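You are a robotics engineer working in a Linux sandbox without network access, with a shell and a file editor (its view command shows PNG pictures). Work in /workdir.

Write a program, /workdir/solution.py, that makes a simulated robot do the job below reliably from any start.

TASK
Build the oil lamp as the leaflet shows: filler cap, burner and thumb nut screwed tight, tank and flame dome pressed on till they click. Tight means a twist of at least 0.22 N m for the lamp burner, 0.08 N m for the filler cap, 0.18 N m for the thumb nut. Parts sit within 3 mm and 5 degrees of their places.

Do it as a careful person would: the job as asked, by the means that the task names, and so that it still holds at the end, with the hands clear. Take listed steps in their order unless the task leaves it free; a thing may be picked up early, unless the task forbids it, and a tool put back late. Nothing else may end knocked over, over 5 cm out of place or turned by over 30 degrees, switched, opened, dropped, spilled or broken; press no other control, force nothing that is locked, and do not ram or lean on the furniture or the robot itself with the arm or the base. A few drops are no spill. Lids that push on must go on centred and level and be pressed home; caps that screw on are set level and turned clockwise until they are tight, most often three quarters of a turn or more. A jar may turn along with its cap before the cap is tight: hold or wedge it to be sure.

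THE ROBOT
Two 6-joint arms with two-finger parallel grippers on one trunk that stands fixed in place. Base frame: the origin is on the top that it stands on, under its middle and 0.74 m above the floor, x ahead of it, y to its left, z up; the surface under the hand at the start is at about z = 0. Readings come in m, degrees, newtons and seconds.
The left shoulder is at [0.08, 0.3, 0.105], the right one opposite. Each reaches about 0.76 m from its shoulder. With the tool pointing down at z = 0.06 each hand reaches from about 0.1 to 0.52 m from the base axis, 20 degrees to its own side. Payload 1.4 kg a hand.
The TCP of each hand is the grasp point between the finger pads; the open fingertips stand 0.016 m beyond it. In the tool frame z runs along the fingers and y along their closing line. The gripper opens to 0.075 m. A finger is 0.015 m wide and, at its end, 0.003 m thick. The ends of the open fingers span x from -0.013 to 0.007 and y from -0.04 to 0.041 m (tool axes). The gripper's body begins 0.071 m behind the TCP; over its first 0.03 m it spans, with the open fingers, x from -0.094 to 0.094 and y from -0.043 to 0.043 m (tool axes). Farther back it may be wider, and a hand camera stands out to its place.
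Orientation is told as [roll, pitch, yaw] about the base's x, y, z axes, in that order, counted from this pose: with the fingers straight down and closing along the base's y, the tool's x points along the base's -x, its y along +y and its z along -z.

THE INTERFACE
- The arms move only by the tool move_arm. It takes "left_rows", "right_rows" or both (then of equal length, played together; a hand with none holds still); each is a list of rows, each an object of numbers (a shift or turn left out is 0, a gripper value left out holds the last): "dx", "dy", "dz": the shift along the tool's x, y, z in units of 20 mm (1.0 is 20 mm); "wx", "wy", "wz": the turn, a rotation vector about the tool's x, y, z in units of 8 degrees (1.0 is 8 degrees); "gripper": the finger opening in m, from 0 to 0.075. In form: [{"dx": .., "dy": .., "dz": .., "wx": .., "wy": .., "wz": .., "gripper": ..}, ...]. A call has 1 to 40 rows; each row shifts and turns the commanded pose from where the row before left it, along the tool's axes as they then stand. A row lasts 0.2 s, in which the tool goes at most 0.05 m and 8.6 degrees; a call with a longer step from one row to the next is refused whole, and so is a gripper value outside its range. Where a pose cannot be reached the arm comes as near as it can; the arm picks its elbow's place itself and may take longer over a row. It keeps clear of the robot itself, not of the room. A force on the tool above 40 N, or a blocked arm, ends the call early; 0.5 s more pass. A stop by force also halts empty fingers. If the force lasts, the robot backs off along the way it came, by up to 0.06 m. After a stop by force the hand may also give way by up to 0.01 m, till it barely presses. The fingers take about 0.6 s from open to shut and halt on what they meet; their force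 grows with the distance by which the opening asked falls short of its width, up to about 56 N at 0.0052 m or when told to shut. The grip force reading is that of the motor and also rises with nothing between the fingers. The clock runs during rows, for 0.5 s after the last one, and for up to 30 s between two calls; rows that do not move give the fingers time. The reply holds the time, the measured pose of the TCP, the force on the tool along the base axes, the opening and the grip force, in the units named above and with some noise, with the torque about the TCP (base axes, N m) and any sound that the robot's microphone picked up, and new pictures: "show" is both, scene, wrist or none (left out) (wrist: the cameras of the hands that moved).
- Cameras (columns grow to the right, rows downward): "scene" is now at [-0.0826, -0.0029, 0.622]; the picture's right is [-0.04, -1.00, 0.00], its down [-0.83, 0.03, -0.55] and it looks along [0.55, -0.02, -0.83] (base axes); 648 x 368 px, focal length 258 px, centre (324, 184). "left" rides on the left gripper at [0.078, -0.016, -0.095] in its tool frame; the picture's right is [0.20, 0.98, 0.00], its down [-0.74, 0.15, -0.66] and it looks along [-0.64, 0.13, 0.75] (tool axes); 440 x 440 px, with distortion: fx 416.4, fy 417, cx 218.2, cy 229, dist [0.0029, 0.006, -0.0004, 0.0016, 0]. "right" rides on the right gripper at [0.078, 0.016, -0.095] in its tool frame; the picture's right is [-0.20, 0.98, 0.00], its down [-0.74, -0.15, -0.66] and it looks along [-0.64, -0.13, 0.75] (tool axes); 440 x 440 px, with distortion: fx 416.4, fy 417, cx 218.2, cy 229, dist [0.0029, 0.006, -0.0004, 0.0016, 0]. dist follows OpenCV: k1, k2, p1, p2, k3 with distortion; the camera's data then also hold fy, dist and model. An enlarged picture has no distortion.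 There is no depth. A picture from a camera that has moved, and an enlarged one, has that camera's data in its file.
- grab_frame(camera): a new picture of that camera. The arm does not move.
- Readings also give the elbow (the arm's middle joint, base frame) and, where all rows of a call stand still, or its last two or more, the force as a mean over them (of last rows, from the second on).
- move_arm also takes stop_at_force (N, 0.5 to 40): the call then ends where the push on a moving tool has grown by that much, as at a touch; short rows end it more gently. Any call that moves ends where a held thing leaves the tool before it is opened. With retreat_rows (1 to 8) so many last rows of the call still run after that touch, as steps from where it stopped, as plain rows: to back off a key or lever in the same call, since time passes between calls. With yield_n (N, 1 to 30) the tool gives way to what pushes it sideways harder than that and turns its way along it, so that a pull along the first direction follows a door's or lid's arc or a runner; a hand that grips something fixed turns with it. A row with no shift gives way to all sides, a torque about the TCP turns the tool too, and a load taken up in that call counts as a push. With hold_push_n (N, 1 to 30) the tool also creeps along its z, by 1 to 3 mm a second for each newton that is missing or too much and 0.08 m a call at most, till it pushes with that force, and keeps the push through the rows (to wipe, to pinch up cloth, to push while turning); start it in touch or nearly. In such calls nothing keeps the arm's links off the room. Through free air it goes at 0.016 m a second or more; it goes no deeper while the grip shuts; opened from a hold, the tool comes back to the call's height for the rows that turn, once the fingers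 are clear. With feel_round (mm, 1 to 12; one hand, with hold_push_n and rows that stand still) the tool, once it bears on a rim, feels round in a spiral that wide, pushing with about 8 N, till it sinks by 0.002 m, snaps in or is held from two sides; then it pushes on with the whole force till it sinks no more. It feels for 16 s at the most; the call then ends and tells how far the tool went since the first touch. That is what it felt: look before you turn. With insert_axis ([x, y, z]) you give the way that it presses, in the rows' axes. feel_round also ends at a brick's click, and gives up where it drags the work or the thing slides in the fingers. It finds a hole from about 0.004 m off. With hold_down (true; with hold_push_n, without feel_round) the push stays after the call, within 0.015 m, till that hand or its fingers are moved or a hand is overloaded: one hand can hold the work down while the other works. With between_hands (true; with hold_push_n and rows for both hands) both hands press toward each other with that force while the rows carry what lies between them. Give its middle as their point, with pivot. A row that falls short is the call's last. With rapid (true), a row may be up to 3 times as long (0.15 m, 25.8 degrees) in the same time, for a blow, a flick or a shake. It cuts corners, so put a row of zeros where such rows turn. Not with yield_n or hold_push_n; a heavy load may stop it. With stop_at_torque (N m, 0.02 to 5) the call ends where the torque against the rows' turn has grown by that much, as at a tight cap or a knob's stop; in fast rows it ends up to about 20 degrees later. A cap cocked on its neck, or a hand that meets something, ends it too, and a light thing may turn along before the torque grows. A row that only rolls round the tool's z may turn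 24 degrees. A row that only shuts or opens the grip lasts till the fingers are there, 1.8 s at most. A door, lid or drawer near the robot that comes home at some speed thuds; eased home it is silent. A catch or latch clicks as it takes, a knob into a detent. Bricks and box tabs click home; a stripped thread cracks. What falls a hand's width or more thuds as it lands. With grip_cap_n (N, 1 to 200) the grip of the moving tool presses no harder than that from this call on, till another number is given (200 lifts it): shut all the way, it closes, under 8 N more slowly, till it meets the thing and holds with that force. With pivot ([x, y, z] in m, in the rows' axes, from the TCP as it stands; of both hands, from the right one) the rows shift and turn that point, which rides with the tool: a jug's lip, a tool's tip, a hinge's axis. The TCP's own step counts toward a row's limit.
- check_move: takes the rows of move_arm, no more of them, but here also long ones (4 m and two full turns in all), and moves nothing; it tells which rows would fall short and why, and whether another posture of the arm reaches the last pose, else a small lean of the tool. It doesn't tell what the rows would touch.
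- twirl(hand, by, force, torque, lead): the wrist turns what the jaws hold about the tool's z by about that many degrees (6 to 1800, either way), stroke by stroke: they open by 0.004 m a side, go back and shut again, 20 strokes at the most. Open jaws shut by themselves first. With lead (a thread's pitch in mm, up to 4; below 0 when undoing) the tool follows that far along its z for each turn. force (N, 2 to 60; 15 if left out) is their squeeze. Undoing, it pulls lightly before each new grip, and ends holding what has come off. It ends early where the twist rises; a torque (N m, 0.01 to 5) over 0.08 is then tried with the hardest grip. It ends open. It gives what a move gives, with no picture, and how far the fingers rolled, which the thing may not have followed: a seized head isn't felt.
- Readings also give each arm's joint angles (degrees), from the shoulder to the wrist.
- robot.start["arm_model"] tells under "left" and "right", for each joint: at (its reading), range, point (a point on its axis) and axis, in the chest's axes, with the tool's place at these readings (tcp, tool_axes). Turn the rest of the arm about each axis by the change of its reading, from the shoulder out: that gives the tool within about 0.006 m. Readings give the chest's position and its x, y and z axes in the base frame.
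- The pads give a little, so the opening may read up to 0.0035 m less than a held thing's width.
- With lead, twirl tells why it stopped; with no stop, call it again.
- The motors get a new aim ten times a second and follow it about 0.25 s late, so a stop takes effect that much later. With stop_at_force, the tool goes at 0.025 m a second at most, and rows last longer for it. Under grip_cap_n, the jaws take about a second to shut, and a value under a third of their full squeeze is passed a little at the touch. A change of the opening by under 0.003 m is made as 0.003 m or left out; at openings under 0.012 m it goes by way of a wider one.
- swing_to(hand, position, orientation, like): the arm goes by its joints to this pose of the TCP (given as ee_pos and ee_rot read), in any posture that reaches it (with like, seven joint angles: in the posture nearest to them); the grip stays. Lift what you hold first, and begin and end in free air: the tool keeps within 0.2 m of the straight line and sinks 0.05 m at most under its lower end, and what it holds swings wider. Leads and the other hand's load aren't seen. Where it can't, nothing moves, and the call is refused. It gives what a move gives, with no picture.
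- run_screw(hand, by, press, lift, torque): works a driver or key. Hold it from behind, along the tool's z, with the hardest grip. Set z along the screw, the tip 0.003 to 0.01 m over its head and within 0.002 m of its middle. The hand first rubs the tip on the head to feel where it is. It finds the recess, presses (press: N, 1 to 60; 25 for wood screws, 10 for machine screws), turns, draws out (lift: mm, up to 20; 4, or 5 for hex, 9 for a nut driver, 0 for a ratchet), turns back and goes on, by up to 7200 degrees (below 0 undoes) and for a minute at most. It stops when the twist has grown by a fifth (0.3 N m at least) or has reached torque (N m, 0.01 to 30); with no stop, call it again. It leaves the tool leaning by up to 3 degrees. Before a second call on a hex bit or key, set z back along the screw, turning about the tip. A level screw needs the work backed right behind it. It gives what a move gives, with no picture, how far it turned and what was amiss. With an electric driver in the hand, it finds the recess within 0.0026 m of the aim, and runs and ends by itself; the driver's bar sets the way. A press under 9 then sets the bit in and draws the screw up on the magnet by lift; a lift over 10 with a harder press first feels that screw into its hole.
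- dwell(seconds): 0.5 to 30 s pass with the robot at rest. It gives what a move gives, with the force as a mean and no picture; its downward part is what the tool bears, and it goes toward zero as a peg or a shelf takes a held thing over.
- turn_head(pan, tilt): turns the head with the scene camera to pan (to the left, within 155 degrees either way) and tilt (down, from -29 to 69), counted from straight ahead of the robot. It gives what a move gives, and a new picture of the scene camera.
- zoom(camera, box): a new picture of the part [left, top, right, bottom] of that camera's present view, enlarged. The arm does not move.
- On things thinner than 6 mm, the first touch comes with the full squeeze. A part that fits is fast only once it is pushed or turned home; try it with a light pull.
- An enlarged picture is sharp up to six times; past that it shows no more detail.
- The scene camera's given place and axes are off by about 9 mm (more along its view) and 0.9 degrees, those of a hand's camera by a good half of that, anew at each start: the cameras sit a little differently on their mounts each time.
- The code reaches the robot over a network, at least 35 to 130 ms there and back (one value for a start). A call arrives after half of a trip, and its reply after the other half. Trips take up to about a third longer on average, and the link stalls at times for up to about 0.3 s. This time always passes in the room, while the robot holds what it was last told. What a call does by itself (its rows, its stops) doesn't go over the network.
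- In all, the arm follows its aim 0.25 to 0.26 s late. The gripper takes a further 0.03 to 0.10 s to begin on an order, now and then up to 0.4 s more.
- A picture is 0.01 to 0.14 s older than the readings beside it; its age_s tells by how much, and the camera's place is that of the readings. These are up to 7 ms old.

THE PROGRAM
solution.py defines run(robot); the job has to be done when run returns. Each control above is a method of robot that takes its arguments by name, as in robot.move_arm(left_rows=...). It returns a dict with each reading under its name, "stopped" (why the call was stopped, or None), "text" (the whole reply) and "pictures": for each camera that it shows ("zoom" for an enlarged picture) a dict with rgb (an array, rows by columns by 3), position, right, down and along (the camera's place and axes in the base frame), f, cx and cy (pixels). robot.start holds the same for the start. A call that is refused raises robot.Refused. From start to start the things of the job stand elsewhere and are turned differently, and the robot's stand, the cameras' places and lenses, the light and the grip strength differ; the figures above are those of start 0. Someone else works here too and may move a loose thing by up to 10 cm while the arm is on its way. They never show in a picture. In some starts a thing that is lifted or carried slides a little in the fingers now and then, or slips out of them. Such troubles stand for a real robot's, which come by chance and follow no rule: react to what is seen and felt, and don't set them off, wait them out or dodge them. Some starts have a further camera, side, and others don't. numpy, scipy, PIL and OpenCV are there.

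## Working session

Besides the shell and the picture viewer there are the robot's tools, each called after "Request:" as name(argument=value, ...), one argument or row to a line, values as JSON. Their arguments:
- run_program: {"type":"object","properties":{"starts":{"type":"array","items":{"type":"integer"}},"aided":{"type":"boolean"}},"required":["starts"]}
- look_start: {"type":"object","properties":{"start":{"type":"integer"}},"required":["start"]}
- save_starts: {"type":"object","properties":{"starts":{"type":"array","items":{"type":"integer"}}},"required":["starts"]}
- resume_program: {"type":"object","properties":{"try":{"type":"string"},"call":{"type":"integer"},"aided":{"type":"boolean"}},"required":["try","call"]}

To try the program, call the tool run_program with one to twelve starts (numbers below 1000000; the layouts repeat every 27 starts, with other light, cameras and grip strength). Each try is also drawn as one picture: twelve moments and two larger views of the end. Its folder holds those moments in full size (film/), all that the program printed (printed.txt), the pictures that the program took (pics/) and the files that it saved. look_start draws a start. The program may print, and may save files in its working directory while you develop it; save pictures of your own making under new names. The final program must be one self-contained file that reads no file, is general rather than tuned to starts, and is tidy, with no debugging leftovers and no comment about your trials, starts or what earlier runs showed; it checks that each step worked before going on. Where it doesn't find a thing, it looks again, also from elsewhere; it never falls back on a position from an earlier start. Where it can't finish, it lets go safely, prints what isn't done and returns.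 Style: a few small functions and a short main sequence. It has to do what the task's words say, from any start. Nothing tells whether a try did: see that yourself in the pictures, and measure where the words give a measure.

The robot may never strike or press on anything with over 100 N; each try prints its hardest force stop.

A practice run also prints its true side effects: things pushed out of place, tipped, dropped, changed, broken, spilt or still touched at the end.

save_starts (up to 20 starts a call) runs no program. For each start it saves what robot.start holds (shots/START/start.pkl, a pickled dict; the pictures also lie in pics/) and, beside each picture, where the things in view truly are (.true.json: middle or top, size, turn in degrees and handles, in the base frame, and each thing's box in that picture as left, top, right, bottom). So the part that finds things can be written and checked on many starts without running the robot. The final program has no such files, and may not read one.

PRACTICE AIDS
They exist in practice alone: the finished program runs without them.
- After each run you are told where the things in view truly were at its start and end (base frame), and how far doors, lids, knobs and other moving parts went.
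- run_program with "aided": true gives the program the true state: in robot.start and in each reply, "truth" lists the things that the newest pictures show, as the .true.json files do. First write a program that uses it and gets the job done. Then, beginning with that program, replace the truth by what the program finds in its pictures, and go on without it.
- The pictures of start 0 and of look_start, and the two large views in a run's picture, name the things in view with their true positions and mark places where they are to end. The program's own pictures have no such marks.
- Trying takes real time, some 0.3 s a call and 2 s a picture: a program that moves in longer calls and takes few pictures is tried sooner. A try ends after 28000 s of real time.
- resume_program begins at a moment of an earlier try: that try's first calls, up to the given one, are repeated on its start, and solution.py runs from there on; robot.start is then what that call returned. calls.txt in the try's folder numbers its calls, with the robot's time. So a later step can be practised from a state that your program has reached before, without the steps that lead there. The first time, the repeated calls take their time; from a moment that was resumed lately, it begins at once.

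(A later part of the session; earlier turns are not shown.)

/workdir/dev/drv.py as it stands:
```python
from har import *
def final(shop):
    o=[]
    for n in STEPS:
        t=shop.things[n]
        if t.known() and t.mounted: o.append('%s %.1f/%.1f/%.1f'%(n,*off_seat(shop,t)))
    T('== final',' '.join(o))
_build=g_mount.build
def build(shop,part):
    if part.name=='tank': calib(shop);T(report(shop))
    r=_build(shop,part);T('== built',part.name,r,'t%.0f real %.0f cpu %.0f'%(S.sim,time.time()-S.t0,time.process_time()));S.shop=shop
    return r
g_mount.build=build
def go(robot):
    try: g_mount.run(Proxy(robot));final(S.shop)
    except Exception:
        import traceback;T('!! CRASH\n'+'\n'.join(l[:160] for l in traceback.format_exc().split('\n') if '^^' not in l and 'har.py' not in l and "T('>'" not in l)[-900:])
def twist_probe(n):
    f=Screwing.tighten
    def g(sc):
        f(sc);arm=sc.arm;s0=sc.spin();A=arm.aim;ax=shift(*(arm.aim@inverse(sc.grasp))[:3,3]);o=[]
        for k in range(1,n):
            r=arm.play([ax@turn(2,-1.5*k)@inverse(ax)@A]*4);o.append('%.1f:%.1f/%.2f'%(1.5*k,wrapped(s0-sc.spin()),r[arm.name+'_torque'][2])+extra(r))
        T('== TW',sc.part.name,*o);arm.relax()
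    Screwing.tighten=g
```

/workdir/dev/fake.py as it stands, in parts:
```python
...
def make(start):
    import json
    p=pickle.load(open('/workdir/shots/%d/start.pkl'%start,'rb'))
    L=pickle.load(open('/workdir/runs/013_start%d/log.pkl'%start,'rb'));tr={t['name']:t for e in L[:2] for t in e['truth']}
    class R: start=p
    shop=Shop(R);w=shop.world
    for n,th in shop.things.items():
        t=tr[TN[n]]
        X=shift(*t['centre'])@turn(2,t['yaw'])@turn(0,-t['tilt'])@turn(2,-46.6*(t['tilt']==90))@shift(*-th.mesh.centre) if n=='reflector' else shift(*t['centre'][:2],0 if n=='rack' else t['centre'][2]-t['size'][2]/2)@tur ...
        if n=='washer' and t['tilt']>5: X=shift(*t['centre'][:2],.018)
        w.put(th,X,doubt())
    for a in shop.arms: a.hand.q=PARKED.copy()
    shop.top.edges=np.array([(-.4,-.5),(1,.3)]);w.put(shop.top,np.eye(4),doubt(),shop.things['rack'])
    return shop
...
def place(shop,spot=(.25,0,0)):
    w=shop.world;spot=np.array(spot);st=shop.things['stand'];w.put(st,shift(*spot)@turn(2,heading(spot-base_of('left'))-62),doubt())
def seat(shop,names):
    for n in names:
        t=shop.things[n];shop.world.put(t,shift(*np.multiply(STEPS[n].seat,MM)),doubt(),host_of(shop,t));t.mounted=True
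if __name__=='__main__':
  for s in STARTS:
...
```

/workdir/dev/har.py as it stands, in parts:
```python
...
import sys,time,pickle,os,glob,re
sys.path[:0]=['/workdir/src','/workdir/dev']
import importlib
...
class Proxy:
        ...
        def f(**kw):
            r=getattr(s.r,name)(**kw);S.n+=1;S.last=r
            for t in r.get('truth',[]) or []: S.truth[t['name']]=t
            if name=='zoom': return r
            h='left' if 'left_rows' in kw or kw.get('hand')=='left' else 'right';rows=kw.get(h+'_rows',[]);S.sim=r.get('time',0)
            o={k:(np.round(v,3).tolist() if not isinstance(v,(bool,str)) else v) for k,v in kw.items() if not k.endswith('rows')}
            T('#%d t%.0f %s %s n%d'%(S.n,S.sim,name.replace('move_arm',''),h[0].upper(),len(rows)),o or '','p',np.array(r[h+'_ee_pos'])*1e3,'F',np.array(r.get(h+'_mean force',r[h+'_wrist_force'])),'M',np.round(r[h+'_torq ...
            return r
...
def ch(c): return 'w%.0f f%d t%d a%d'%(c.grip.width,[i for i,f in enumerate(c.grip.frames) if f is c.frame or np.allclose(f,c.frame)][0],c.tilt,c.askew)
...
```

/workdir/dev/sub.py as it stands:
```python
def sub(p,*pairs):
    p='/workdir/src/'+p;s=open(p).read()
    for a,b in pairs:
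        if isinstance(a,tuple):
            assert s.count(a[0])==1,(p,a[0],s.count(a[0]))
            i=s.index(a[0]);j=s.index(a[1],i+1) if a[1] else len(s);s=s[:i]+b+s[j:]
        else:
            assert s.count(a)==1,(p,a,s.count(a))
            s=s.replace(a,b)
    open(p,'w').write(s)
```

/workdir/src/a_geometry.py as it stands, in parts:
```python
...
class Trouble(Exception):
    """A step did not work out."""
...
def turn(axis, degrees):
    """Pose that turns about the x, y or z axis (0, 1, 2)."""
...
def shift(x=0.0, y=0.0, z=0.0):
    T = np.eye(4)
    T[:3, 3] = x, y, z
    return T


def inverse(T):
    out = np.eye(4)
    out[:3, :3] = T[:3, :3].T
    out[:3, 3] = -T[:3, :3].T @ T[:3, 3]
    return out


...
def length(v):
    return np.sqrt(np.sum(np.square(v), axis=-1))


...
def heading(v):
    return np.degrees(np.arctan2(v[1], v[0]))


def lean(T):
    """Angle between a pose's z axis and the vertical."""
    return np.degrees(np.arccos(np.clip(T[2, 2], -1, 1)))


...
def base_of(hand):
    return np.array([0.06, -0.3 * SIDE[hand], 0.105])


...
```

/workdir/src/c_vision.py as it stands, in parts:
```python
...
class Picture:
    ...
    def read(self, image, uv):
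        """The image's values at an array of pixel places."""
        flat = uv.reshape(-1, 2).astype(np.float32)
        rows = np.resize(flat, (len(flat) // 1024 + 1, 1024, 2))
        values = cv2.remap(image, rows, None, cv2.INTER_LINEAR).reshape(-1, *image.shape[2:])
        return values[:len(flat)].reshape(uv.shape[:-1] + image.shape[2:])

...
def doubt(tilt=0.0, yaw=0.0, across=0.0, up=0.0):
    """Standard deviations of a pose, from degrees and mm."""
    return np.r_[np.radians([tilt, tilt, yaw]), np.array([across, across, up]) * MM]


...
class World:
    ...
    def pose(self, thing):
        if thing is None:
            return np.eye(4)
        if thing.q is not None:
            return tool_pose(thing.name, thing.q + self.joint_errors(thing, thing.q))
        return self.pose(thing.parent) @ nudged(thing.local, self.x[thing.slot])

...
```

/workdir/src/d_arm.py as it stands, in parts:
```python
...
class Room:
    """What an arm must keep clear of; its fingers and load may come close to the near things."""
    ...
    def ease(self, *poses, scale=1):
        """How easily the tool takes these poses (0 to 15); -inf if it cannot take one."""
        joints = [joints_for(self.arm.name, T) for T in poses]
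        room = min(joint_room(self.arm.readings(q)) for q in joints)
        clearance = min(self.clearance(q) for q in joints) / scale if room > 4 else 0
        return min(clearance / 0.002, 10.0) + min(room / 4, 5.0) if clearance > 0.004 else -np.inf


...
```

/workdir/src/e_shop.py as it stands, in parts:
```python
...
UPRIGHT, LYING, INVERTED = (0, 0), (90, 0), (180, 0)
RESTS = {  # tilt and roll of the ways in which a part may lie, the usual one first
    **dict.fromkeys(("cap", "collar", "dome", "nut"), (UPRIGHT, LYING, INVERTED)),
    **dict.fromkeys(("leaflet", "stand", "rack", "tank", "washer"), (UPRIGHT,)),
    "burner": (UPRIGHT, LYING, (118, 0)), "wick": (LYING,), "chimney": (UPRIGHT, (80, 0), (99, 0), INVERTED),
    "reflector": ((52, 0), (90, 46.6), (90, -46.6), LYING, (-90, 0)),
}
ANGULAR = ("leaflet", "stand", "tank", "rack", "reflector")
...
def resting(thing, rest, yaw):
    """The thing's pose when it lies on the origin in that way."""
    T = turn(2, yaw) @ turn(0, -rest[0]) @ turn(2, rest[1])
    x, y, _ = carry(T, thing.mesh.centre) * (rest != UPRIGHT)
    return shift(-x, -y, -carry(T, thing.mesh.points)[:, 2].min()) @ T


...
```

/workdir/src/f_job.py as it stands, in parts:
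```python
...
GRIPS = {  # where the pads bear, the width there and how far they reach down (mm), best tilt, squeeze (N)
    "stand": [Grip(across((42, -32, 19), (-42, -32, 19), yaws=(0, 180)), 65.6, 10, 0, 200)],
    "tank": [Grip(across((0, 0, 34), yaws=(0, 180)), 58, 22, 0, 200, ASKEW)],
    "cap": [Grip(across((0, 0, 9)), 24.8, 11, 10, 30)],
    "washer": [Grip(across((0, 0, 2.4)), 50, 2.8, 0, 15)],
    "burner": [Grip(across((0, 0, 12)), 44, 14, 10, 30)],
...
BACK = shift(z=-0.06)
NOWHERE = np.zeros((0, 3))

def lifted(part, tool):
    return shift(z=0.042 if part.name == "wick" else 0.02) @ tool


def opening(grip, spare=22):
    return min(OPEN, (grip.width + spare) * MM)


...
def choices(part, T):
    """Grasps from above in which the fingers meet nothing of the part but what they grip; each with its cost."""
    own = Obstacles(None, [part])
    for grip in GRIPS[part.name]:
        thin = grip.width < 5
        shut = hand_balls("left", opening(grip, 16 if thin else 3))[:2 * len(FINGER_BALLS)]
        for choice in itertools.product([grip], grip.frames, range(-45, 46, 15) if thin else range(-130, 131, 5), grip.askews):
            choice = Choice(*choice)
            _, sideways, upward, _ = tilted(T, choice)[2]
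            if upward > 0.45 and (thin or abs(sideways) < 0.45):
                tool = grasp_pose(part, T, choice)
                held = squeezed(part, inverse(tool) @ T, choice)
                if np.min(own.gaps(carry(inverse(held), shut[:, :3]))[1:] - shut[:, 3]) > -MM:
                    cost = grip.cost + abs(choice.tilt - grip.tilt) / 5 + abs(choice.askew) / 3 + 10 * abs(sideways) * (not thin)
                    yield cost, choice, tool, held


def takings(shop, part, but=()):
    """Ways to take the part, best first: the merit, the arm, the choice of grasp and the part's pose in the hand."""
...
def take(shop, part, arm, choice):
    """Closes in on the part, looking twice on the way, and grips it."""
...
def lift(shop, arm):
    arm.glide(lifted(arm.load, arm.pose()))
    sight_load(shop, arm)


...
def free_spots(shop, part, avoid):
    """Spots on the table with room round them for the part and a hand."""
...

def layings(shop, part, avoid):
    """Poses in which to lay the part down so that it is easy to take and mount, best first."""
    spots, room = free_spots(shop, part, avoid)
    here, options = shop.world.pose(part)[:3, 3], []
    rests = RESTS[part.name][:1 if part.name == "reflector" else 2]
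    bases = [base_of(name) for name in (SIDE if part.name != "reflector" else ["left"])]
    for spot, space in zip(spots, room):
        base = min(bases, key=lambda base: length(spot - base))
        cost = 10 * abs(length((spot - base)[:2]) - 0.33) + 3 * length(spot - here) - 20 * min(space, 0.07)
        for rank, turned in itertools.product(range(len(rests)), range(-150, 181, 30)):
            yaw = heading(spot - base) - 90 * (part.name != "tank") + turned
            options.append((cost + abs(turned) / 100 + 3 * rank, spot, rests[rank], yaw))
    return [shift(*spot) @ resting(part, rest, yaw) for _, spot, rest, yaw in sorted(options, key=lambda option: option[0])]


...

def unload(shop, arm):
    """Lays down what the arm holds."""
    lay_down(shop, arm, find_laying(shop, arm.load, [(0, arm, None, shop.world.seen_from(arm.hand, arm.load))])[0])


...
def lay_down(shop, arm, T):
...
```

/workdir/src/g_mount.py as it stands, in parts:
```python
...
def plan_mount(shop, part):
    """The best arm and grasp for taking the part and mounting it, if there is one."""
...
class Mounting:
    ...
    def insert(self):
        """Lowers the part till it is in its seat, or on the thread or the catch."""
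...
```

```bash
cd /workdir; python3 - <<'E'
import sys;sys.path.insert(0,'/workdir/dev')
from sub import sub
sub('f_job.py',(('def layings(','def unload'),'''def layings(shop, part, rest, avoid):
    """Poses in which to lay the part down so that it is easy to take again, best first."""
    here, options = shop.world.pose(part)[:3, 3], []
    bases = [base_of(name) for name in (SIDE if part.name != "reflector" else ["left"])]
    for spot, space in zip(*free_spots(shop, part, avoid)):
        base = min(bases, key=lambda base: length(spot - base))
        cost = 10 * abs(length((spot - base)[:2]) - 0.33) + 3 * length(spot - here) - 20 * min(space, 0.07)
        yaw = heading(spot - base) - 90 * (part.name != "tank")
        options += [(cost + abs(turned) / 100, spot, yaw + turned) for turned in range(-150, 181, 30)]
    return [shift(*spot) @ resting(part, rest, yaw) for _, spot, yaw in sorted(options, key=lambda option: option[0])]


def find_laying(shop, part, ways, avoid=NOWHERE):
    """The best pose on the table that one of these ways of holding the part can reach, and that way."""
    rooms = {arm: Room(arm, opening(GRIPS[part.name][0]), [None], [arm.other, part], loaded=False) for arm in shop.arms}
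    for rest in RESTS[part.name]:
        fit = [way for way in ways if (resting(part, rest, 0) @ inverse(way[3]))[2, 2] < -0.5][:30]
        for T, (_, arm, choice, held) in itertools.product(layings(shop, part, rest, avoid) if fit else [], fit):
            tool = T @ inverse(held)
            if rooms[arm].ease(tool, tool @ BACK, lifted(part, tool)) > 9:
                return T, arm, choice
    raise Trouble(f"no way to move the {part.name}")


def set_aside(shop, part, avoid=NOWHERE):
    """Moves a loose part to a better place on the table."""
    T, arm, choice = find_laying(shop, part, takings(shop, part), avoid)
    take(shop, part, arm, choice)
    lift(shop, arm)
    lay_down(shop, arm, T)


'''))
E
cat > dev/f3.py <<'E'
from fake import *
def chainplan(shop,th,n=4):
    o=[]
    for k in range(n):
        t=time.time();a,c=plan_mount(shop,th)
        if a: return o+['MOUNT '+a.name[0]+' '+ch(c)]
        W=takings(shop,th)
        if not W: return o+['NO TAKING']
        try: X,a,c=find_laying(shop,th,W)
        except Trouble as e: return o+[str(e).upper()]
        o+=['lay %s L%.0f r%.0f %s %s (%.0fs)'%((X[:2,3]*1e3).round(),lean(X),np.degrees(np.arcsin(X[2,0])),a.name[0],ch(c),time.time()-t)];shop.world.put(th,X,doubt())
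    return o+['LOOP']
if __name__=='__main__':
    for s in (2,3,10):
        shop=make(s);place(shop);seat(shop,list(STEPS)[:7]);print(s,*chainplan(shop,shop.things['reflector']))
    rng=np.random.default_rng(0)
    for n in list(STEPS)[1:]:
      for rest in RESTS[n]:
        for k in range(2):
            shop=make(1);place(shop);seat(shop,list(STEPS)[:list(STEPS).index(n)]);th=shop.things[n]
            sp,room=free_spots(shop,th,NOWHERE);sp=sp[length(sp-(.25,0,0))<.33];p=sp[rng.integers(len(sp))]
            shop.world.put(th,shift(*p)@resting(th,rest,rng.uniform(0,360)),doubt());print(n,rest,(p[:2]*1e3).round(),*chainplan(shop,th))
E
cd /tmp/w; export OMP_NUM_THREADS=1 OPENBLAS_NUM_THREADS=1; time python3 /workdir/dev/f3.py 2>&1 | cut -c1-190 | tail -70
```

```text
2 lay [366. 242.] L90 r47 l w1 f23 t15 a20 (1s) MOUNT r w1 f2 t0 a-10
3 lay [231. 586.] L52 r0 l w16 f0 t85 a10 (1s) MOUNT l w16 f0 t60 a0
10 lay [387. 404.] L52 r0 l w16 f0 t85 a0 (1s) MOUNT l w16 f0 t60 a0
cap (0, 0) [450.  75.] MOUNT l w25 f16 t10 a0
cap (0, 0) [350. -75.] MOUNT r w25 f1 t10 a0
cap (90, 0) [125. 150.] lay [344. 153.] L90 r0 l w25 f6 t80 a0 (14s) lay [344. 153.] L90 r0 l w25 f6 t90 a0 (1s) lay [344. 153.] L90 r0 l w25 f6 t90 a0 (1s) lay [344. 153.] L90 r0 l w25 f6 t
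cap (90, 0) [100.   0.] lay [344. 153.] L90 r0 r w25 f7 t95 a0 (14s) lay [344. 153.] L90 r0 l w25 f6 t90 a0 (1s) lay [344. 153.] L90 r0 l w25 f6 t90 a0 (1s) lay [344. 153.] L90 r0 l w25 f6 t
cap (180, 0) [300. 150.] NO TAKING
cap (180, 0) [325. 275.] NO TAKING
washer (0, 0) [300. 275.] MOUNT l w50 f0 t10 a0
washer (0, 0) [475. 175.] MOUNT l w50 f0 t10 a0
burner (0, 0) [275. 200.] MOUNT l w44 f0 t15 a0
burner (0, 0) [450. -50.] MOUNT r w44 f8 t15 a0
burner (90, 0) [ 450. -100.] lay [330. 160.] L90 r0 l w44 f5 t90 a0 (1s) lay [330. 160.] L90 r0 l w44 f6 t90 a0 (3s) lay [330. 160.] L90 r0 l w44 f6 t90 a0 (3s) lay [330. 160.] L90 r0 l w44 
burner (90, 0) [200. 175.] MOUNT l w44 f6 t70 a0
burner (118, 0) [ 175. -300.] lay [ 370. -379.] L90 r0 r w44 f17 t-100 a0 (1s) MOUNT r w44 f7 t65 a0
burner (118, 0) [ 250. -250.] lay [ 354. -393.] L90 r0 r w44 f5 t80 a0 (1s) lay [ 354. -393.] L90 r0 r w44 f6 t90 a0 (1s) lay [ 354. -393.] L90 r0 r w44 f6 t90 a0 (1s) lay [ 354. -393.] L90 
wick (90, 0) [100. -50.] NO TAKING
wick (90, 0) [ 175. -300.] MOUNT r w9 f6 t60 a0
collar (0, 0) [225. 175.] MOUNT l w58 f7 t15 a0
collar (0, 0) [350. 150.] MOUNT l w58 f0 t15 a0
collar (90, 0) [425. 100.] lay [341. 155.] L90 r0 l w58 f6 t100 a0 (1s) lay [341. 155.] L90 r0 l w58 f6 t95 a0 (1s) lay [341. 155.] L90 r0 l w58 f6 t95 a0 (1s) lay [341. 155.] L90 r0 l w58 f
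collar (90, 0) [500. 200.] lay [366. 179.] L90 r0 l w58 f6 t105 a0 (1s) lay [341. 155.] L90 r0 l w58 f6 t95 a0 (1s) lay [341. 155.] L90 r0 l w58 f6 t95 a0 (1s) lay [341. 155.] L90 r0 l w58 f
collar (180, 0) [450. -75.] NO TAKING
collar (180, 0) [375. 225.] NO TAKING
dome (0, 0) [325. 175.] MOUNT l w36 f5 t15 a0
dome (0, 0) [375. 225.] MOUNT l w36 f11 t15 a0
dome (90, 0) [275. 200.] MOUNT l w36 f6 t80 a0
dome (90, 0) [300. 125.] MOUNT l w36 f18 t-50 a0
dome (180, 0) [ 325. -275.] NO WAY TO MOVE THE DOME
dome (180, 0) [250. 175.] lay [349. 170.] L90 r0 l w36 f18 t-130 a0 (1s) MOUNT l w36 f6 t80 a0
reflector (52, 0) [400. 125.] MOUNT l w16 f0 t55 a0
reflector (52, 0) [ 350. -275.] MOUNT r w1 f4 t0 a-10
reflector (90, 46.6) [ 275. -275.] lay [403. 139.] L90 r-47 r w1 f10 t0 a-20 (1s) MOUNT l w1 f10 t0 a-20
reflector (90, 46.6) [475. 150.] lay [408. 158.] L90 r-47 l w1 f15 t0 a0 (0s) lay [408. 158.] L90 r-47 l w1 f15 t0 a0 (1s) lay [408. 158.] L90 r-47 l w1 f15 t0 a0 (1s) lay [408. 158.] L90 r-
reflector (90, -46.6) [ 225. -325.] lay [374. 138.] L90 r47 r w1 f0 t15 a-20 (1s) MOUNT r w1 f2 t15 a0
reflector (90, -46.6) [225. 225.] MOUNT r w1 f22 t-45 a0
reflector (90, 0) [ 275. -300.] MOUNT l w1 f10 t0 a-20
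reflector (90, 0) [250. 250.] MOUNT l w16 f0 t60 a0
reflector (-90, 0) [375. 125.] lay [346. 150.] L90 r0 r w16 f1 t65 a20 (1s) lay [371. 152.] L90 r0 l w16 f0 t-40 a0 (1s) lay [371. 152.] L90 r0 l w16 f0 t-40 a0 (1s) lay [371. 152.] L90 r0 l
reflector (-90, 0) [ 275. -275.] lay [346. 150.] L90 r0 r w16 f1 t70 a0 (1s) lay [371. 152.] L90 r0 l w16 f0 t-40 a0 (1s) lay [371. 152.] L90 r0 l w16 f0 t-40 a0 (1s) lay [371. 152.] L90 r0 
nut (0, 0) [450. 175.] MOUNT l w26 f16 t40 a0
nut (0, 0) [ 425. -100.] MOUNT l w26 f16 t40 a0
nut (90, 0) [ 325. -125.] MOUNT r w26 f5 t70 a0
nut (90, 0) [250. 300.] MOUNT l w26 f6 t50 a0
nut (180, 0) [ 350. -150.] NO TAKING
nut (180, 0) [325. 150.] NO TAKING
chimney (0, 0) [450. -50.] MOUNT r w40 f3 t40 a0
chimney (0, 0) [ 225. -225.] MOUNT l w40 f9 t40 a0
chimney (80, 0) [ 375. -100.] MOUNT r w40 f7 t70 a0
chimney (80, 0) [ 200. -325.] MOUNT r w40 f6 t60 a0
chimney (99, 0) [ 300. -275.] MOUNT r w40 f6 t75 a0
chimney (99, 0) [300. 175.] NO TAKING
chimney (180, 0) [ 150. -125.] NO TAKING
chimney (180, 0) [ 300. -200.] NO TAKING
real	2m27.999s
user	2m27.881s
sys	0m0.096s
```

```bash
cd /workdir; python3 - <<'E'
import sys;sys.path.insert(0,'/workdir/dev')
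from sub import sub
sub('f_job.py',(('def find_laying(','def set_aside'),'''def find_laying(shop, part, ways, avoid=NOWHERE):
    """The best pose on the table that one of these ways of holding the part can reach, and that way."""
    rooms = {arm: Room(arm, opening(GRIPS[part.name][0]), [None], [arm.other, part], loaded=False) for arm in shop.arms}
    for rest in [(tilt + more, roll) for tilt, roll in RESTS[part.name] for more in (0, 15)[:1 + (part.name in SQUAT)]]:
        slope, able = resting(part, rest, 0)[2], []
        for _, arm, choice, held in ways:
            spin = turn(2, (heading(slope) - heading(-held[2])) * (part.name not in ANGULAR))
            if slope @ (spin @ inverse(held))[:, 2] < -0.75 + 0.25 * (part.mesh.radius > 0.05):
                able.append((arm, choice, spin, spin @ inverse(held)))
        for T, (arm, choice, spin, grasp) in itertools.product(layings(shop, part, rest, avoid)[:600] if able else [], able[:30]):
            if rooms[arm].ease(T @ grasp, T @ grasp @ BACK, lifted(part, T @ grasp)) > 6 + 3 * (rest == UPRIGHT):
                return T @ spin, arm, choice
    raise Trouble(f"no way to move the {part.name}")


'''),
('range(-130, 131, 5)','range(-160, 161, 5)'),
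('NOWHERE = np','SQUAT = ("cap", "burner", "collar", "dome", "nut")\nNOWHERE = np'))
E
sed -i "s/shop.world.put(th,X,doubt())/shop.world.put(th,settled(th,X),doubt())/; s/^def chainplan/def settled(th,X):\n    if th.name in ANGULAR: return X\n    r=min(RESTS[th.name],key=lambda r:abs(r[0]-lean(X)));return shift(*X[:2,3])@resting(th,r,heading(X[:,2])-90)@turn(2,37)\ndef chainplan/; s/for n in list(STEPS)\[1:\]:/for n in sys.argv[1:]:/; s/for rest in RESTS\[n\]:/for rest in RESTS[n][n!='wick':]:/; s/for s in (2,3,10)/for s in ()/" dev/f3.py
cd /tmp/w; export OMP_NUM_THREADS=1 OPENBLAS_NUM_THREADS=1; python3 /workdir/dev/f3.py cap burner wick collar dome > o1.txt 2>&1 & python3 /workdir/dev/f3.py reflector nut chimney > o2.txt 2>&1; wait; cat o1.txt o2.txt | sed 's/lay \[[^]]*\]/>/g; s/ a0//g; s/ r0//g' | cut -c1-170
```

```text
cap (90, 0) [450.  75.] > L15 r-0 l w25 f18 t-55 (1s) MOUNT l w25 f2 t10
cap (90, 0) [350. -75.] > L90 r-15 r w25 f5 t115 (1s) > L90 r-45 r w25 f3 t115 (1s) > L90 r-45 r w25 f3 t115 (1s) > L90 r-45 r w25 f3 t115 (1s) LOOP
cap (180, 0) [125. 150.] > L105 r-0 l w25 f6 t145 (2s) > L90 r-30 l w25 f4 t90 (1s) > L90 r-30 l w25 f4 t90 (1s) > L90 r-30 l w25 f4 t90 (1s) LOOP
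cap (180, 0) [100.   0.] > L105 r14 r w25 f5 t-135 (2s) > L90 r-45 l w25 f3 t85 (1s) > L90 r-30 l w25 f4 t90 (1s) > L90 r-30 l w25 f4 t90 (1s) LOOP
burner (90, 0) [300. 275.] > L90 r-0 l w44 f6 t85 (1s) > L15 r-4 r w44 f17 t-55 (2s) MOUNT l w44 f0 t15
burner (90, 0) [ 350. -100.] > L15 r4 r w44 f19 t-55 (1s) MOUNT r w44 f0 t10
burner (118, 0) [325. 150.] > L90 r-15 l w44 f5 t100 (1s) > L15 r-4 r w44 f17 t-55 (2s) MOUNT l w44 f0 t15
burner (118, 0) [475. 125.] > L90 r-0 l w44 f6 t80 (1s) > L15 r-4 r w44 f17 t-55 (1s) MOUNT l w44 f0 t15
wick (90, 0) [275. 150.] MOUNT l w9 f6 t55
wick (90, 0) [450.  25.] > L90 r-0 l w9 f6 t115 (1s) MOUNT l w9 f4 t85
collar (90, 0) [450. -50.] MOUNT l w58 f17 t-65
collar (90, 0) [ 200. -275.] MOUNT r w58 f6 t45
collar (180, 0) [ 150. -150.] > L105 r-75 r w58 f0 t145 (2s) > L90 r-30 r w58 f4 t95 (1s) > L90 r-30 r w58 f4 t95 (1s) > L90 r-30 r w58 f4 t95 (1s) LOOP
collar (180, 0) [225. 325.] > L105 r-14 l w58 f19 t145 (1s) > L15 r-4 r w58 f17 t-55 (2s) MOUNT l w58 f13 t15
dome (90, 0) [ 100. -100.] MOUNT r w36 f6 t80
dome (90, 0) [150. 150.] MOUNT l w36 f5 t80
dome (180, 0) [200. 200.] > L90 r-90 r w36 f12 t-130 (2s) MOUNT l w36 f3 t80
dome (180, 0) [ 350. -200.] > L90 r-60 r w36 f14 t-130 (2s) > L90 r-45 r w36 f3 t100 (1s) MOUNT r w36 f4 t80
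reflector (90, 46.6) [450. 125.] MOUNT l w1 f10 t0 a-10
reflector (90, 46.6) [350. 175.] MOUNT l w1 f10 t0
reflector (90, -46.6) [225. 200.] MOUNT r w1 f22 t-45 a10
reflector (90, -46.6) [200. 225.] > L90 r47 r w1 f22 t0 (1s) MOUNT r w1 f2 t15
reflector (90, 0) [ 325. -300.] > L52 r w16 f0 t80 (1s) MOUNT r w1 f4 t0
reflector (90, 0) [350. 150.] > L52 l w16 f0 t80 (1s) MOUNT l w16 f0 t60
reflector (-90, 0) [325. 200.] > L90 l w16 f1 t60 (2s) > L90 l w16 f1 t60 (2s) > L90 l w16 f1 t60 (2s) > L90 l w16 f1 t60 (2s) LOOP
reflector (-90, 0) [500. 175.] > L90 l w16 f1 t95 a10 (1s) > L90 l w16 f1 t60 (2s) > L90 l w16 f1 t60 (2s) > L90 l w16 f1 t60 (2s) LOOP
nut (90, 0) [250. 250.] MOUNT l w26 f6 t50
nut (90, 0) [450. -75.] MOUNT r w26 f6 t95
nut (180, 0) [425. 225.] > L105 r29 l w26 f16 t145 (1s) MOUNT l w26 f4 t85
nut (180, 0) [ 175. -125.] > L105 r-29 r w26 f4 t145 (2s) MOUNT r w26 f4 t80
chimney (80, 0) [ 175. -125.] MOUNT l w40 f6 t95
chimney (80, 0) [250. 225.] MOUNT l w40 f6 t45
chimney (99, 0) [ 100. -100.] MOUNT r w40 f6 t55
chimney (99, 0) [ 200. -250.] MOUNT r w40 f6 t70
chimney (180, 0) [ 250. -325.] NO TAKING
chimney (180, 0) [ 375. -200.] NO TAKING
```

```bash
cd /workdir; cat > dev/build.py <<'E'
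import glob,re,sys
parts=[re.sub(r'^from [a-g]_\w+ import \*\n\s*\n','',open(f).read()) for f in sorted(glob.glob('/workdir/src/[a-g]_*.py'))]
open(sys.argv[1] if len(sys.argv)>1 else '/workdir/solution.py','w').write('\n\n'.join(p.strip('\n')+'\n' for p in parts))
E
cat > dev/driver.py <<'E'
import sys; sys.path.insert(0,'/workdir/dev')
from drv import *
def run(robot):
    go(robot)
E
cp dev/driver.py solution.py; python3 dev/build.py /tmp/w/sol.py; python3 -m pyflakes /tmp/w/sol.py 2>&1 | head; cat > dev/lint.py <<'E'
import ast,builtins,sys,symtable
src=open('/tmp/w/sol.py').read();top=symtable.symtable(src,'s','exec');G={s.get_name() for s in top.get_symbols() if s.is_assigned() or s.is_imported() or s.is_namespace()};used=set()
def walk(t):
    for s in t.get_symbols():
        if s.is_referenced() and s.is_global():
            used.add(s.get_name())
            if s.get_name() not in G and not hasattr(builtins,s.get_name()): print('undefined',s.get_name(),t.get_name())
    for c in t.get_children(): walk(c)
walk(top);print('unused',G-used)
tree=ast.parse(src);attrs={n.attr for n in ast.walk(tree) if isinstance(n,ast.Attribute)}
print('unused methods',[f.name for c in tree.body if isinstance(c,ast.ClassDef) for f in c.body if isinstance(f,ast.FunctionDef) and f.name not in attrs and f.name[0]!='_'])
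print(len(src.split('\n')),'lines; long',sum(len(l)>130 for l in src.split('\n')))
E
python3 dev/lint.py
```

```text
python3.13: No module named pyflakes
unused {'run'}
unused methods ['spread']
2094 lines; long 1
```

Request:
run_program(
  starts=[0,1,2,4,6,7],
  aided=true,
)

```text
start 0: the program ran to its end; ended at 94 s after 39 calls; force stops 0; side effects: none; picture: runs/022_start0/film.png
truly, at the start (base frame, m): lamp stand middle [0.389, -0.005, 0.106], turned -11.0 degrees; cork washer middle [0.405, 0.225, 0.02], turned -90.0 degrees; lamp wick middle [0.405, 0.295, 0.06], turned -90.0 degrees; chimney collar middle [0.193, 0.055, 0.01], turned -116.0 degrees; glass chimney middle [0.216, -0.06, 0.08], turned 164.0 degrees; tin reflector middle [0.374, 0.407, 0.023], turned 147.0 degrees; oil tank middle [0.27, 0.184, 0.033], turned 6.0 degrees; lamp burner middle [0.249, -0.242, 0.022], turned -96.0 degrees; flame dome middle [0.455, -0.312, 0.02], turned -34.0 degrees; filler cap middle [0.434, -0.158, 0.008], turned 110.0 degrees; thumb nut middle [0.094, -0.18, 0.007], turned -178.0 degrees; leaflet middle [0.609, -0.151, 0.133], turned -90.0 degrees
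truly, at the end (base frame, m): lamp stand middle [0.389, -0.005, 0.106], turned -11.0 degrees; cork washer middle [0.405, 0.225, 0.02], turned -90.0 degrees; lamp wick middle [0.405, 0.295, 0.06], turned -90.0 degrees; chimney collar middle [0.193, 0.055, 0.01], turned -116.0 degrees; glass chimney middle [0.216, -0.06, 0.08], turned 164.0 degrees; tin reflector middle [0.374, 0.407, 0.023], turned 147.0 degrees; oil tank middle [0.27, 0.184, 0.033], turned 6.0 degrees; lamp burner middle [0.249, -0.242, 0.022], turned -96.0 degrees; flame dome middle [0.455, -0.312, 0.02], turned -34.0 degrees; filler cap middle [0.434, -0.158, 0.008], turned 110.0 degrees; thumb nut middle [0.094, -0.18, 0.007], turned -178.0 degrees; leaflet middle [0.609, -0.151, 0.133], turned -90.0 degrees

start 1: the program ran to its end; ended at 103 s after 41 calls; force stops 0; side effects: none; picture: runs/022_start1/film.png
truly, at the start (base frame, m): lamp stand middle [0.329, 0.144, 0.106], turned -13.0 degrees; cork washer middle [0.405, 0.325, 0.02], turned -90.0 degrees; lamp wick middle [0.405, 0.395, 0.06], turned -90.0 degrees; chimney collar middle [0.145, -0.099, 0.01], turned 32.0 degrees; glass chimney middle [0.427, -0.177, 0.08], turned -145.0 degrees; oil tank middle [0.22, 0.34, 0.033], turned 53.0 degrees; lamp burner middle [0.402, -0.04, 0.022], turned 106.0 degrees; flame dome middle [0.374, -0.284, 0.02], turned 78.0 degrees; filler cap middle [0.317, -0.052, 0.008], turned 79.0 degrees; thumb nut middle [0.234, -0.178, 0.007], turned 35.0 degrees; leaflet middle [0.609, -0.153, 0.133], turned -91.0 degrees
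truly, at the end (base frame, m): lamp stand middle [0.329, 0.144, 0.106], turned -13.0 degrees; cork washer middle [0.405, 0.325, 0.02], turned -90.0 degrees; lamp wick middle [0.405, 0.395, 0.06], turned -90.0 degrees; chimney collar middle [0.145, -0.099, 0.01], turned 32.0 degrees; glass chimney middle [0.427, -0.177, 0.08], turned -145.0 degrees; oil tank middle [0.22, 0.34, 0.033], turned 53.0 degrees; lamp burner middle [0.402, -0.04, 0.022], turned 106.0 degrees; flame dome middle [0.374, -0.284, 0.02], turned 78.0 degrees; filler cap middle [0.317, -0.052, 0.008], turned 79.0 degrees; thumb nut middle [0.234, -0.178, 0.007], turned 35.0 degrees

start 2: the program ran to its end; ended at 130 s after 51 calls; force stops 0; side effects: none; picture: runs/022_start2/film.png
truly, at the start (base frame, m): lamp stand middle [0.365, -0.037, 0.106], turned -52.0 degrees; cork washer middle [0.269, 0.092, 0.02], turned -45.0 degrees; lamp wick middle [0.219, 0.141, 0.06], turned -45.0 degrees; chimney collar middle [0.354, -0.394, 0.01], turned 175.0 degrees; glass chimney middle [0.581, -0.312, 0.08], turned 38.0 degrees; tin reflector middle [0.036, 0.168, 0.022], turned 68.0 degrees; oil tank middle [0.145, -0.07, 0.033], turned -112.0 degrees; lamp burner middle [0.509, -0.165, 0.022], turned 37.0 degrees; flame dome middle [0.254, -0.14, 0.02], turned -83.0 degrees; filler cap middle [0.248, -0.223, 0.008], turned -128.0 degrees; thumb nut middle [0.545, -0.239, 0.007], turned -78.0 degrees; leaflet middle [0.642, 0.047, 0.133], turned -43.0 degrees
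truly, at the end (base frame, m): lamp stand middle [0.371, -0.099, 0.106], turned -52.0 degrees; cork washer middle [0.269, 0.092, 0.02], turned -45.0 degrees; lamp wick middle [0.219, 0.141, 0.06], turned -45.0 degrees; chimney collar middle [0.354, -0.394, 0.01], turned 175.0 degrees; tin reflector middle [0.036, 0.168, 0.022], turned 68.0 degrees; oil tank middle [0.145, -0.07, 0.033], turned -112.0 degrees; lamp burner middle [0.509, -0.165, 0.022], turned 37.0 degrees; flame dome middle [0.254, -0.14, 0.02], turned -83.0 degrees; filler cap middle [0.248, -0.223, 0.008], turned -128.0 degrees; thumb nut middle [0.545, -0.239, 0.007], turned -78.0 degrees; leaflet middle [0.642, 0.047, 0.133], turned -43.0 degrees

start 4: the program ran to its end; ended at 103 s after 43 calls; force stops 0; side effects: none; picture: runs/022_start4/film.png
truly, at the start (base frame, m): lamp stand middle [0.396, 0.047, 0.106], turned 74.0 degrees; cork washer middle [0.405, 0.225, 0.02], turned -90.0 degrees; lamp wick middle [0.405, 0.295, 0.06], turned -90.0 degrees; chimney collar middle [0.391, -0.125, 0.01], turned -35.0 degrees; glass chimney middle [0.274, -0.416, 0.08], turned -50.0 degrees; tin reflector middle [0.471, 0.29, 0.016], turned 153.0 degrees; oil tank middle [0.198, 0.207, 0.033], turned 8.0 degrees; lamp burner middle [0.262, -0.198, 0.022], turned 63.0 degrees; flame dome middle [0.435, -0.292, 0.02], turned -20.0 degrees; filler cap middle [0.317, -0.127, 0.008], turned 173.0 degrees; thumb nut middle [0.2, -0.107, 0.007], turned 82.0 degrees; leaflet middle [0.625, -0.097, 0.133], turned -87.0 degrees
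truly, at the end (base frame, m): lamp stand middle [0.396, 0.047, 0.106], turned 74.0 degrees; cork washer middle [0.405, 0.225, 0.02], turned -90.0 degrees; lamp wick middle [0.405, 0.295, 0.06], turned -90.0 degrees; chimney collar middle [0.391, -0.125, 0.01], turned -35.0 degrees; glass chimney middle [0.274, -0.416, 0.08], turned -50.0 degrees; tin reflector middle [0.471, 0.29, 0.016], turned 153.0 degrees; oil tank middle [0.198, 0.207, 0.033], turned 8.0 degrees; lamp burner middle [0.262, -0.198, 0.022], turned 63.0 degrees; flame dome middle [0.435, -0.292, 0.02], turned -20.0 degrees; filler cap middle [0.317, -0.127, 0.008], turned 173.0 degrees; thumb nut middle [0.2, -0.107, 0.007], turned 82.0 degrees; leaflet middle [0.625, -0.097, 0.133], turned -87.0 degrees

start 6: the program ran to its end; ended at 128 s after 49 calls; force stops 0; side effects: none; picture: runs/022_start6/film.png
truly, at the start (base frame, m): lamp stand middle [0.182, 0.107, 0.106], turned -86.0 degrees; cork washer middle [0.405, 0.325, 0.02], turned -90.0 degrees; lamp wick middle [0.405, 0.395, 0.06], turned -90.0 degrees; chimney collar middle [0.347, 0.017, 0.01], turned -15.0 degrees; glass chimney middle [0.438, -0.222, 0.08], turned 28.0 degrees; tin reflector middle [0.524, 0.393, 0.016], turned -160.0 degrees; oil tank middle [0.503, 0.204, 0.033], turned -168.0 degrees; lamp burner middle [0.327, 0.223, 0.022], turned 27.0 degrees; flame dome middle [0.198, -0.127, 0.02], turned 7.0 degrees; filler cap middle [0.309, -0.243, 0.008], turned 117.0 degrees; thumb nut middle [0.164, -0.223, 0.007], turned -83.0 degrees; leaflet middle [0.634, -0.122, 0.133], turned -93.0 degrees
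truly, at the end (base frame, m): lamp stand middle [0.182, 0.107, 0.106], turned -86.0 degrees; cork washer middle [0.405, 0.325, 0.02], turned -90.0 degrees; lamp wick middle [0.405, 0.395, 0.06], turned -90.0 degrees; chimney collar middle [0.347, 0.017, 0.01], turned -15.0 degrees; glass chimney middle [0.438, -0.222, 0.08], turned 28.0 degrees; tin reflector middle [0.524, 0.393, 0.016], turned -160.0 degrees; oil tank middle [0.503, 0.204, 0.033], turned -168.0 degrees; lamp burner middle [0.327, 0.223, 0.022], turned 27.0 degrees; flame dome middle [0.198, -0.127, 0.02], turned 7.0 degrees; filler cap middle [0.309, -0.243, 0.008], turned 117.0 degrees; thumb nut middle [0.164, -0.223, 0.007], turned -83.0 degrees

start 7: the program ran to its end; ended at 91 s after 41 calls; force stops 0; side effects: none; picture: runs/022_start7/film.png
truly, at the start (base frame, m): lamp stand middle [0.366, 0.074, 0.106], turned 170.0 degrees; cork washer middle [0.355, 0.275, 0.02], turned -90.0 degrees; lamp wick middle [0.355, 0.345, 0.06], turned -90.0 degrees; chimney collar middle [0.215, 0.218, 0.01], turned -74.0 degrees; glass chimney middle [0.099, -0.121, 0.08], turned -25.0 degrees; tin reflector middle [0.268, 0.476, 0.016], turned -54.0 degrees; oil tank middle [0.486, 0.259, 0.033], turned 169.0 degrees; lamp burner middle [0.343, -0.069, 0.022], turned -53.0 degrees; flame dome middle [0.423, -0.163, 0.02], turned 17.0 degrees; filler cap middle [0.381, -0.217, 0.008], turned 90.0 degrees; thumb nut middle [0.114, -0.227, 0.007], turned -85.0 degrees; leaflet middle [0.603, -0.075, 0.133], turned -88.0 degrees
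truly, at the end (base frame, m): lamp stand middle [0.366, 0.074, 0.106], turned 170.0 degrees; cork washer middle [0.355, 0.275, 0.02], turned -90.0 degrees; lamp wick middle [0.355, 0.345, 0.06], turned -90.0 degrees; chimney collar middle [0.215, 0.218, 0.01], turned -74.0 degrees; glass chimney middle [0.099, -0.121, 0.08], turned -25.0 degrees; tin reflector middle [0.268, 0.476, 0.016], turned -54.0 degrees; oil tank middle [0.486, 0.259, 0.033], turned 169.0 degrees; lamp burner middle [0.343, -0.069, 0.022], turned -53.0 degrees; flame dome middle [0.423, -0.163, 0.02], turned 17.0 degrees; filler cap middle [0.381, -0.217, 0.008], turned 90.0 degrees; thumb nut middle [0.114, -0.227, 0.007], turned -85.0 degrees; leaflet middle [0.603, -0.075, 0.133], turned -88.0 degrees
```

```bash
cd /workdir; ls; ls runs | tail -8; grep -A14 '^!!' runs/022_start0/trace.txt | head -60; tail -5 runs/022_start0/trace.txt | cut -c1-300; cat runs/022_start0/printed.txt | tail -30 | cut -c1-300
```

```text
bak
dev
pics
runs
shots
solution.py
src
start0
021_start4
021_start7
022_start0
022_start1
022_start2
022_start4
022_start6
022_start7
!! CRASH
back (most recent call last):
  File "/workdir/dev/drv.py", line 15, in go
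    try: g_mount.run(Proxy(robot));final(S.shop)
  File "/workdir/src/g_mount.py", line 370, in run
    if not build(shop, shop.things[name]):
  File "/workdir/dev/drv.py", line 11, in build
    r=_build(shop,part);T('== built',part.name,r,'t%.0f real %.0f cpu %.0f'%(S.sim,time.time()-S.t0,time.process_time()));S.shop=shop
  File "/workdir/src/g_mount.py", line 345, in build
    advance(shop, part)
  File "/workdir/src/g_mount.py", line 332, in advance
    sight(shop, stand)
  File "/workdir/src/g_mount.py", line 316, in sight
    shop.inspect(thing)
  File "/workdir/src/e_shop.py", line 250, in inspect
  File "/workdir/src/e_shop.py", line 250, in inspect
    self.peer(arm, middle, [thing] * (self.troubles > 0 or lean(T) > 15))
                           ~~~~~~~~^~~~~~~~~~~~~~~~~~~~~~~~~~~~~~~~~~~~~
TypeError: can't multiply sequence by non-int of type 'numpy.bool'
```

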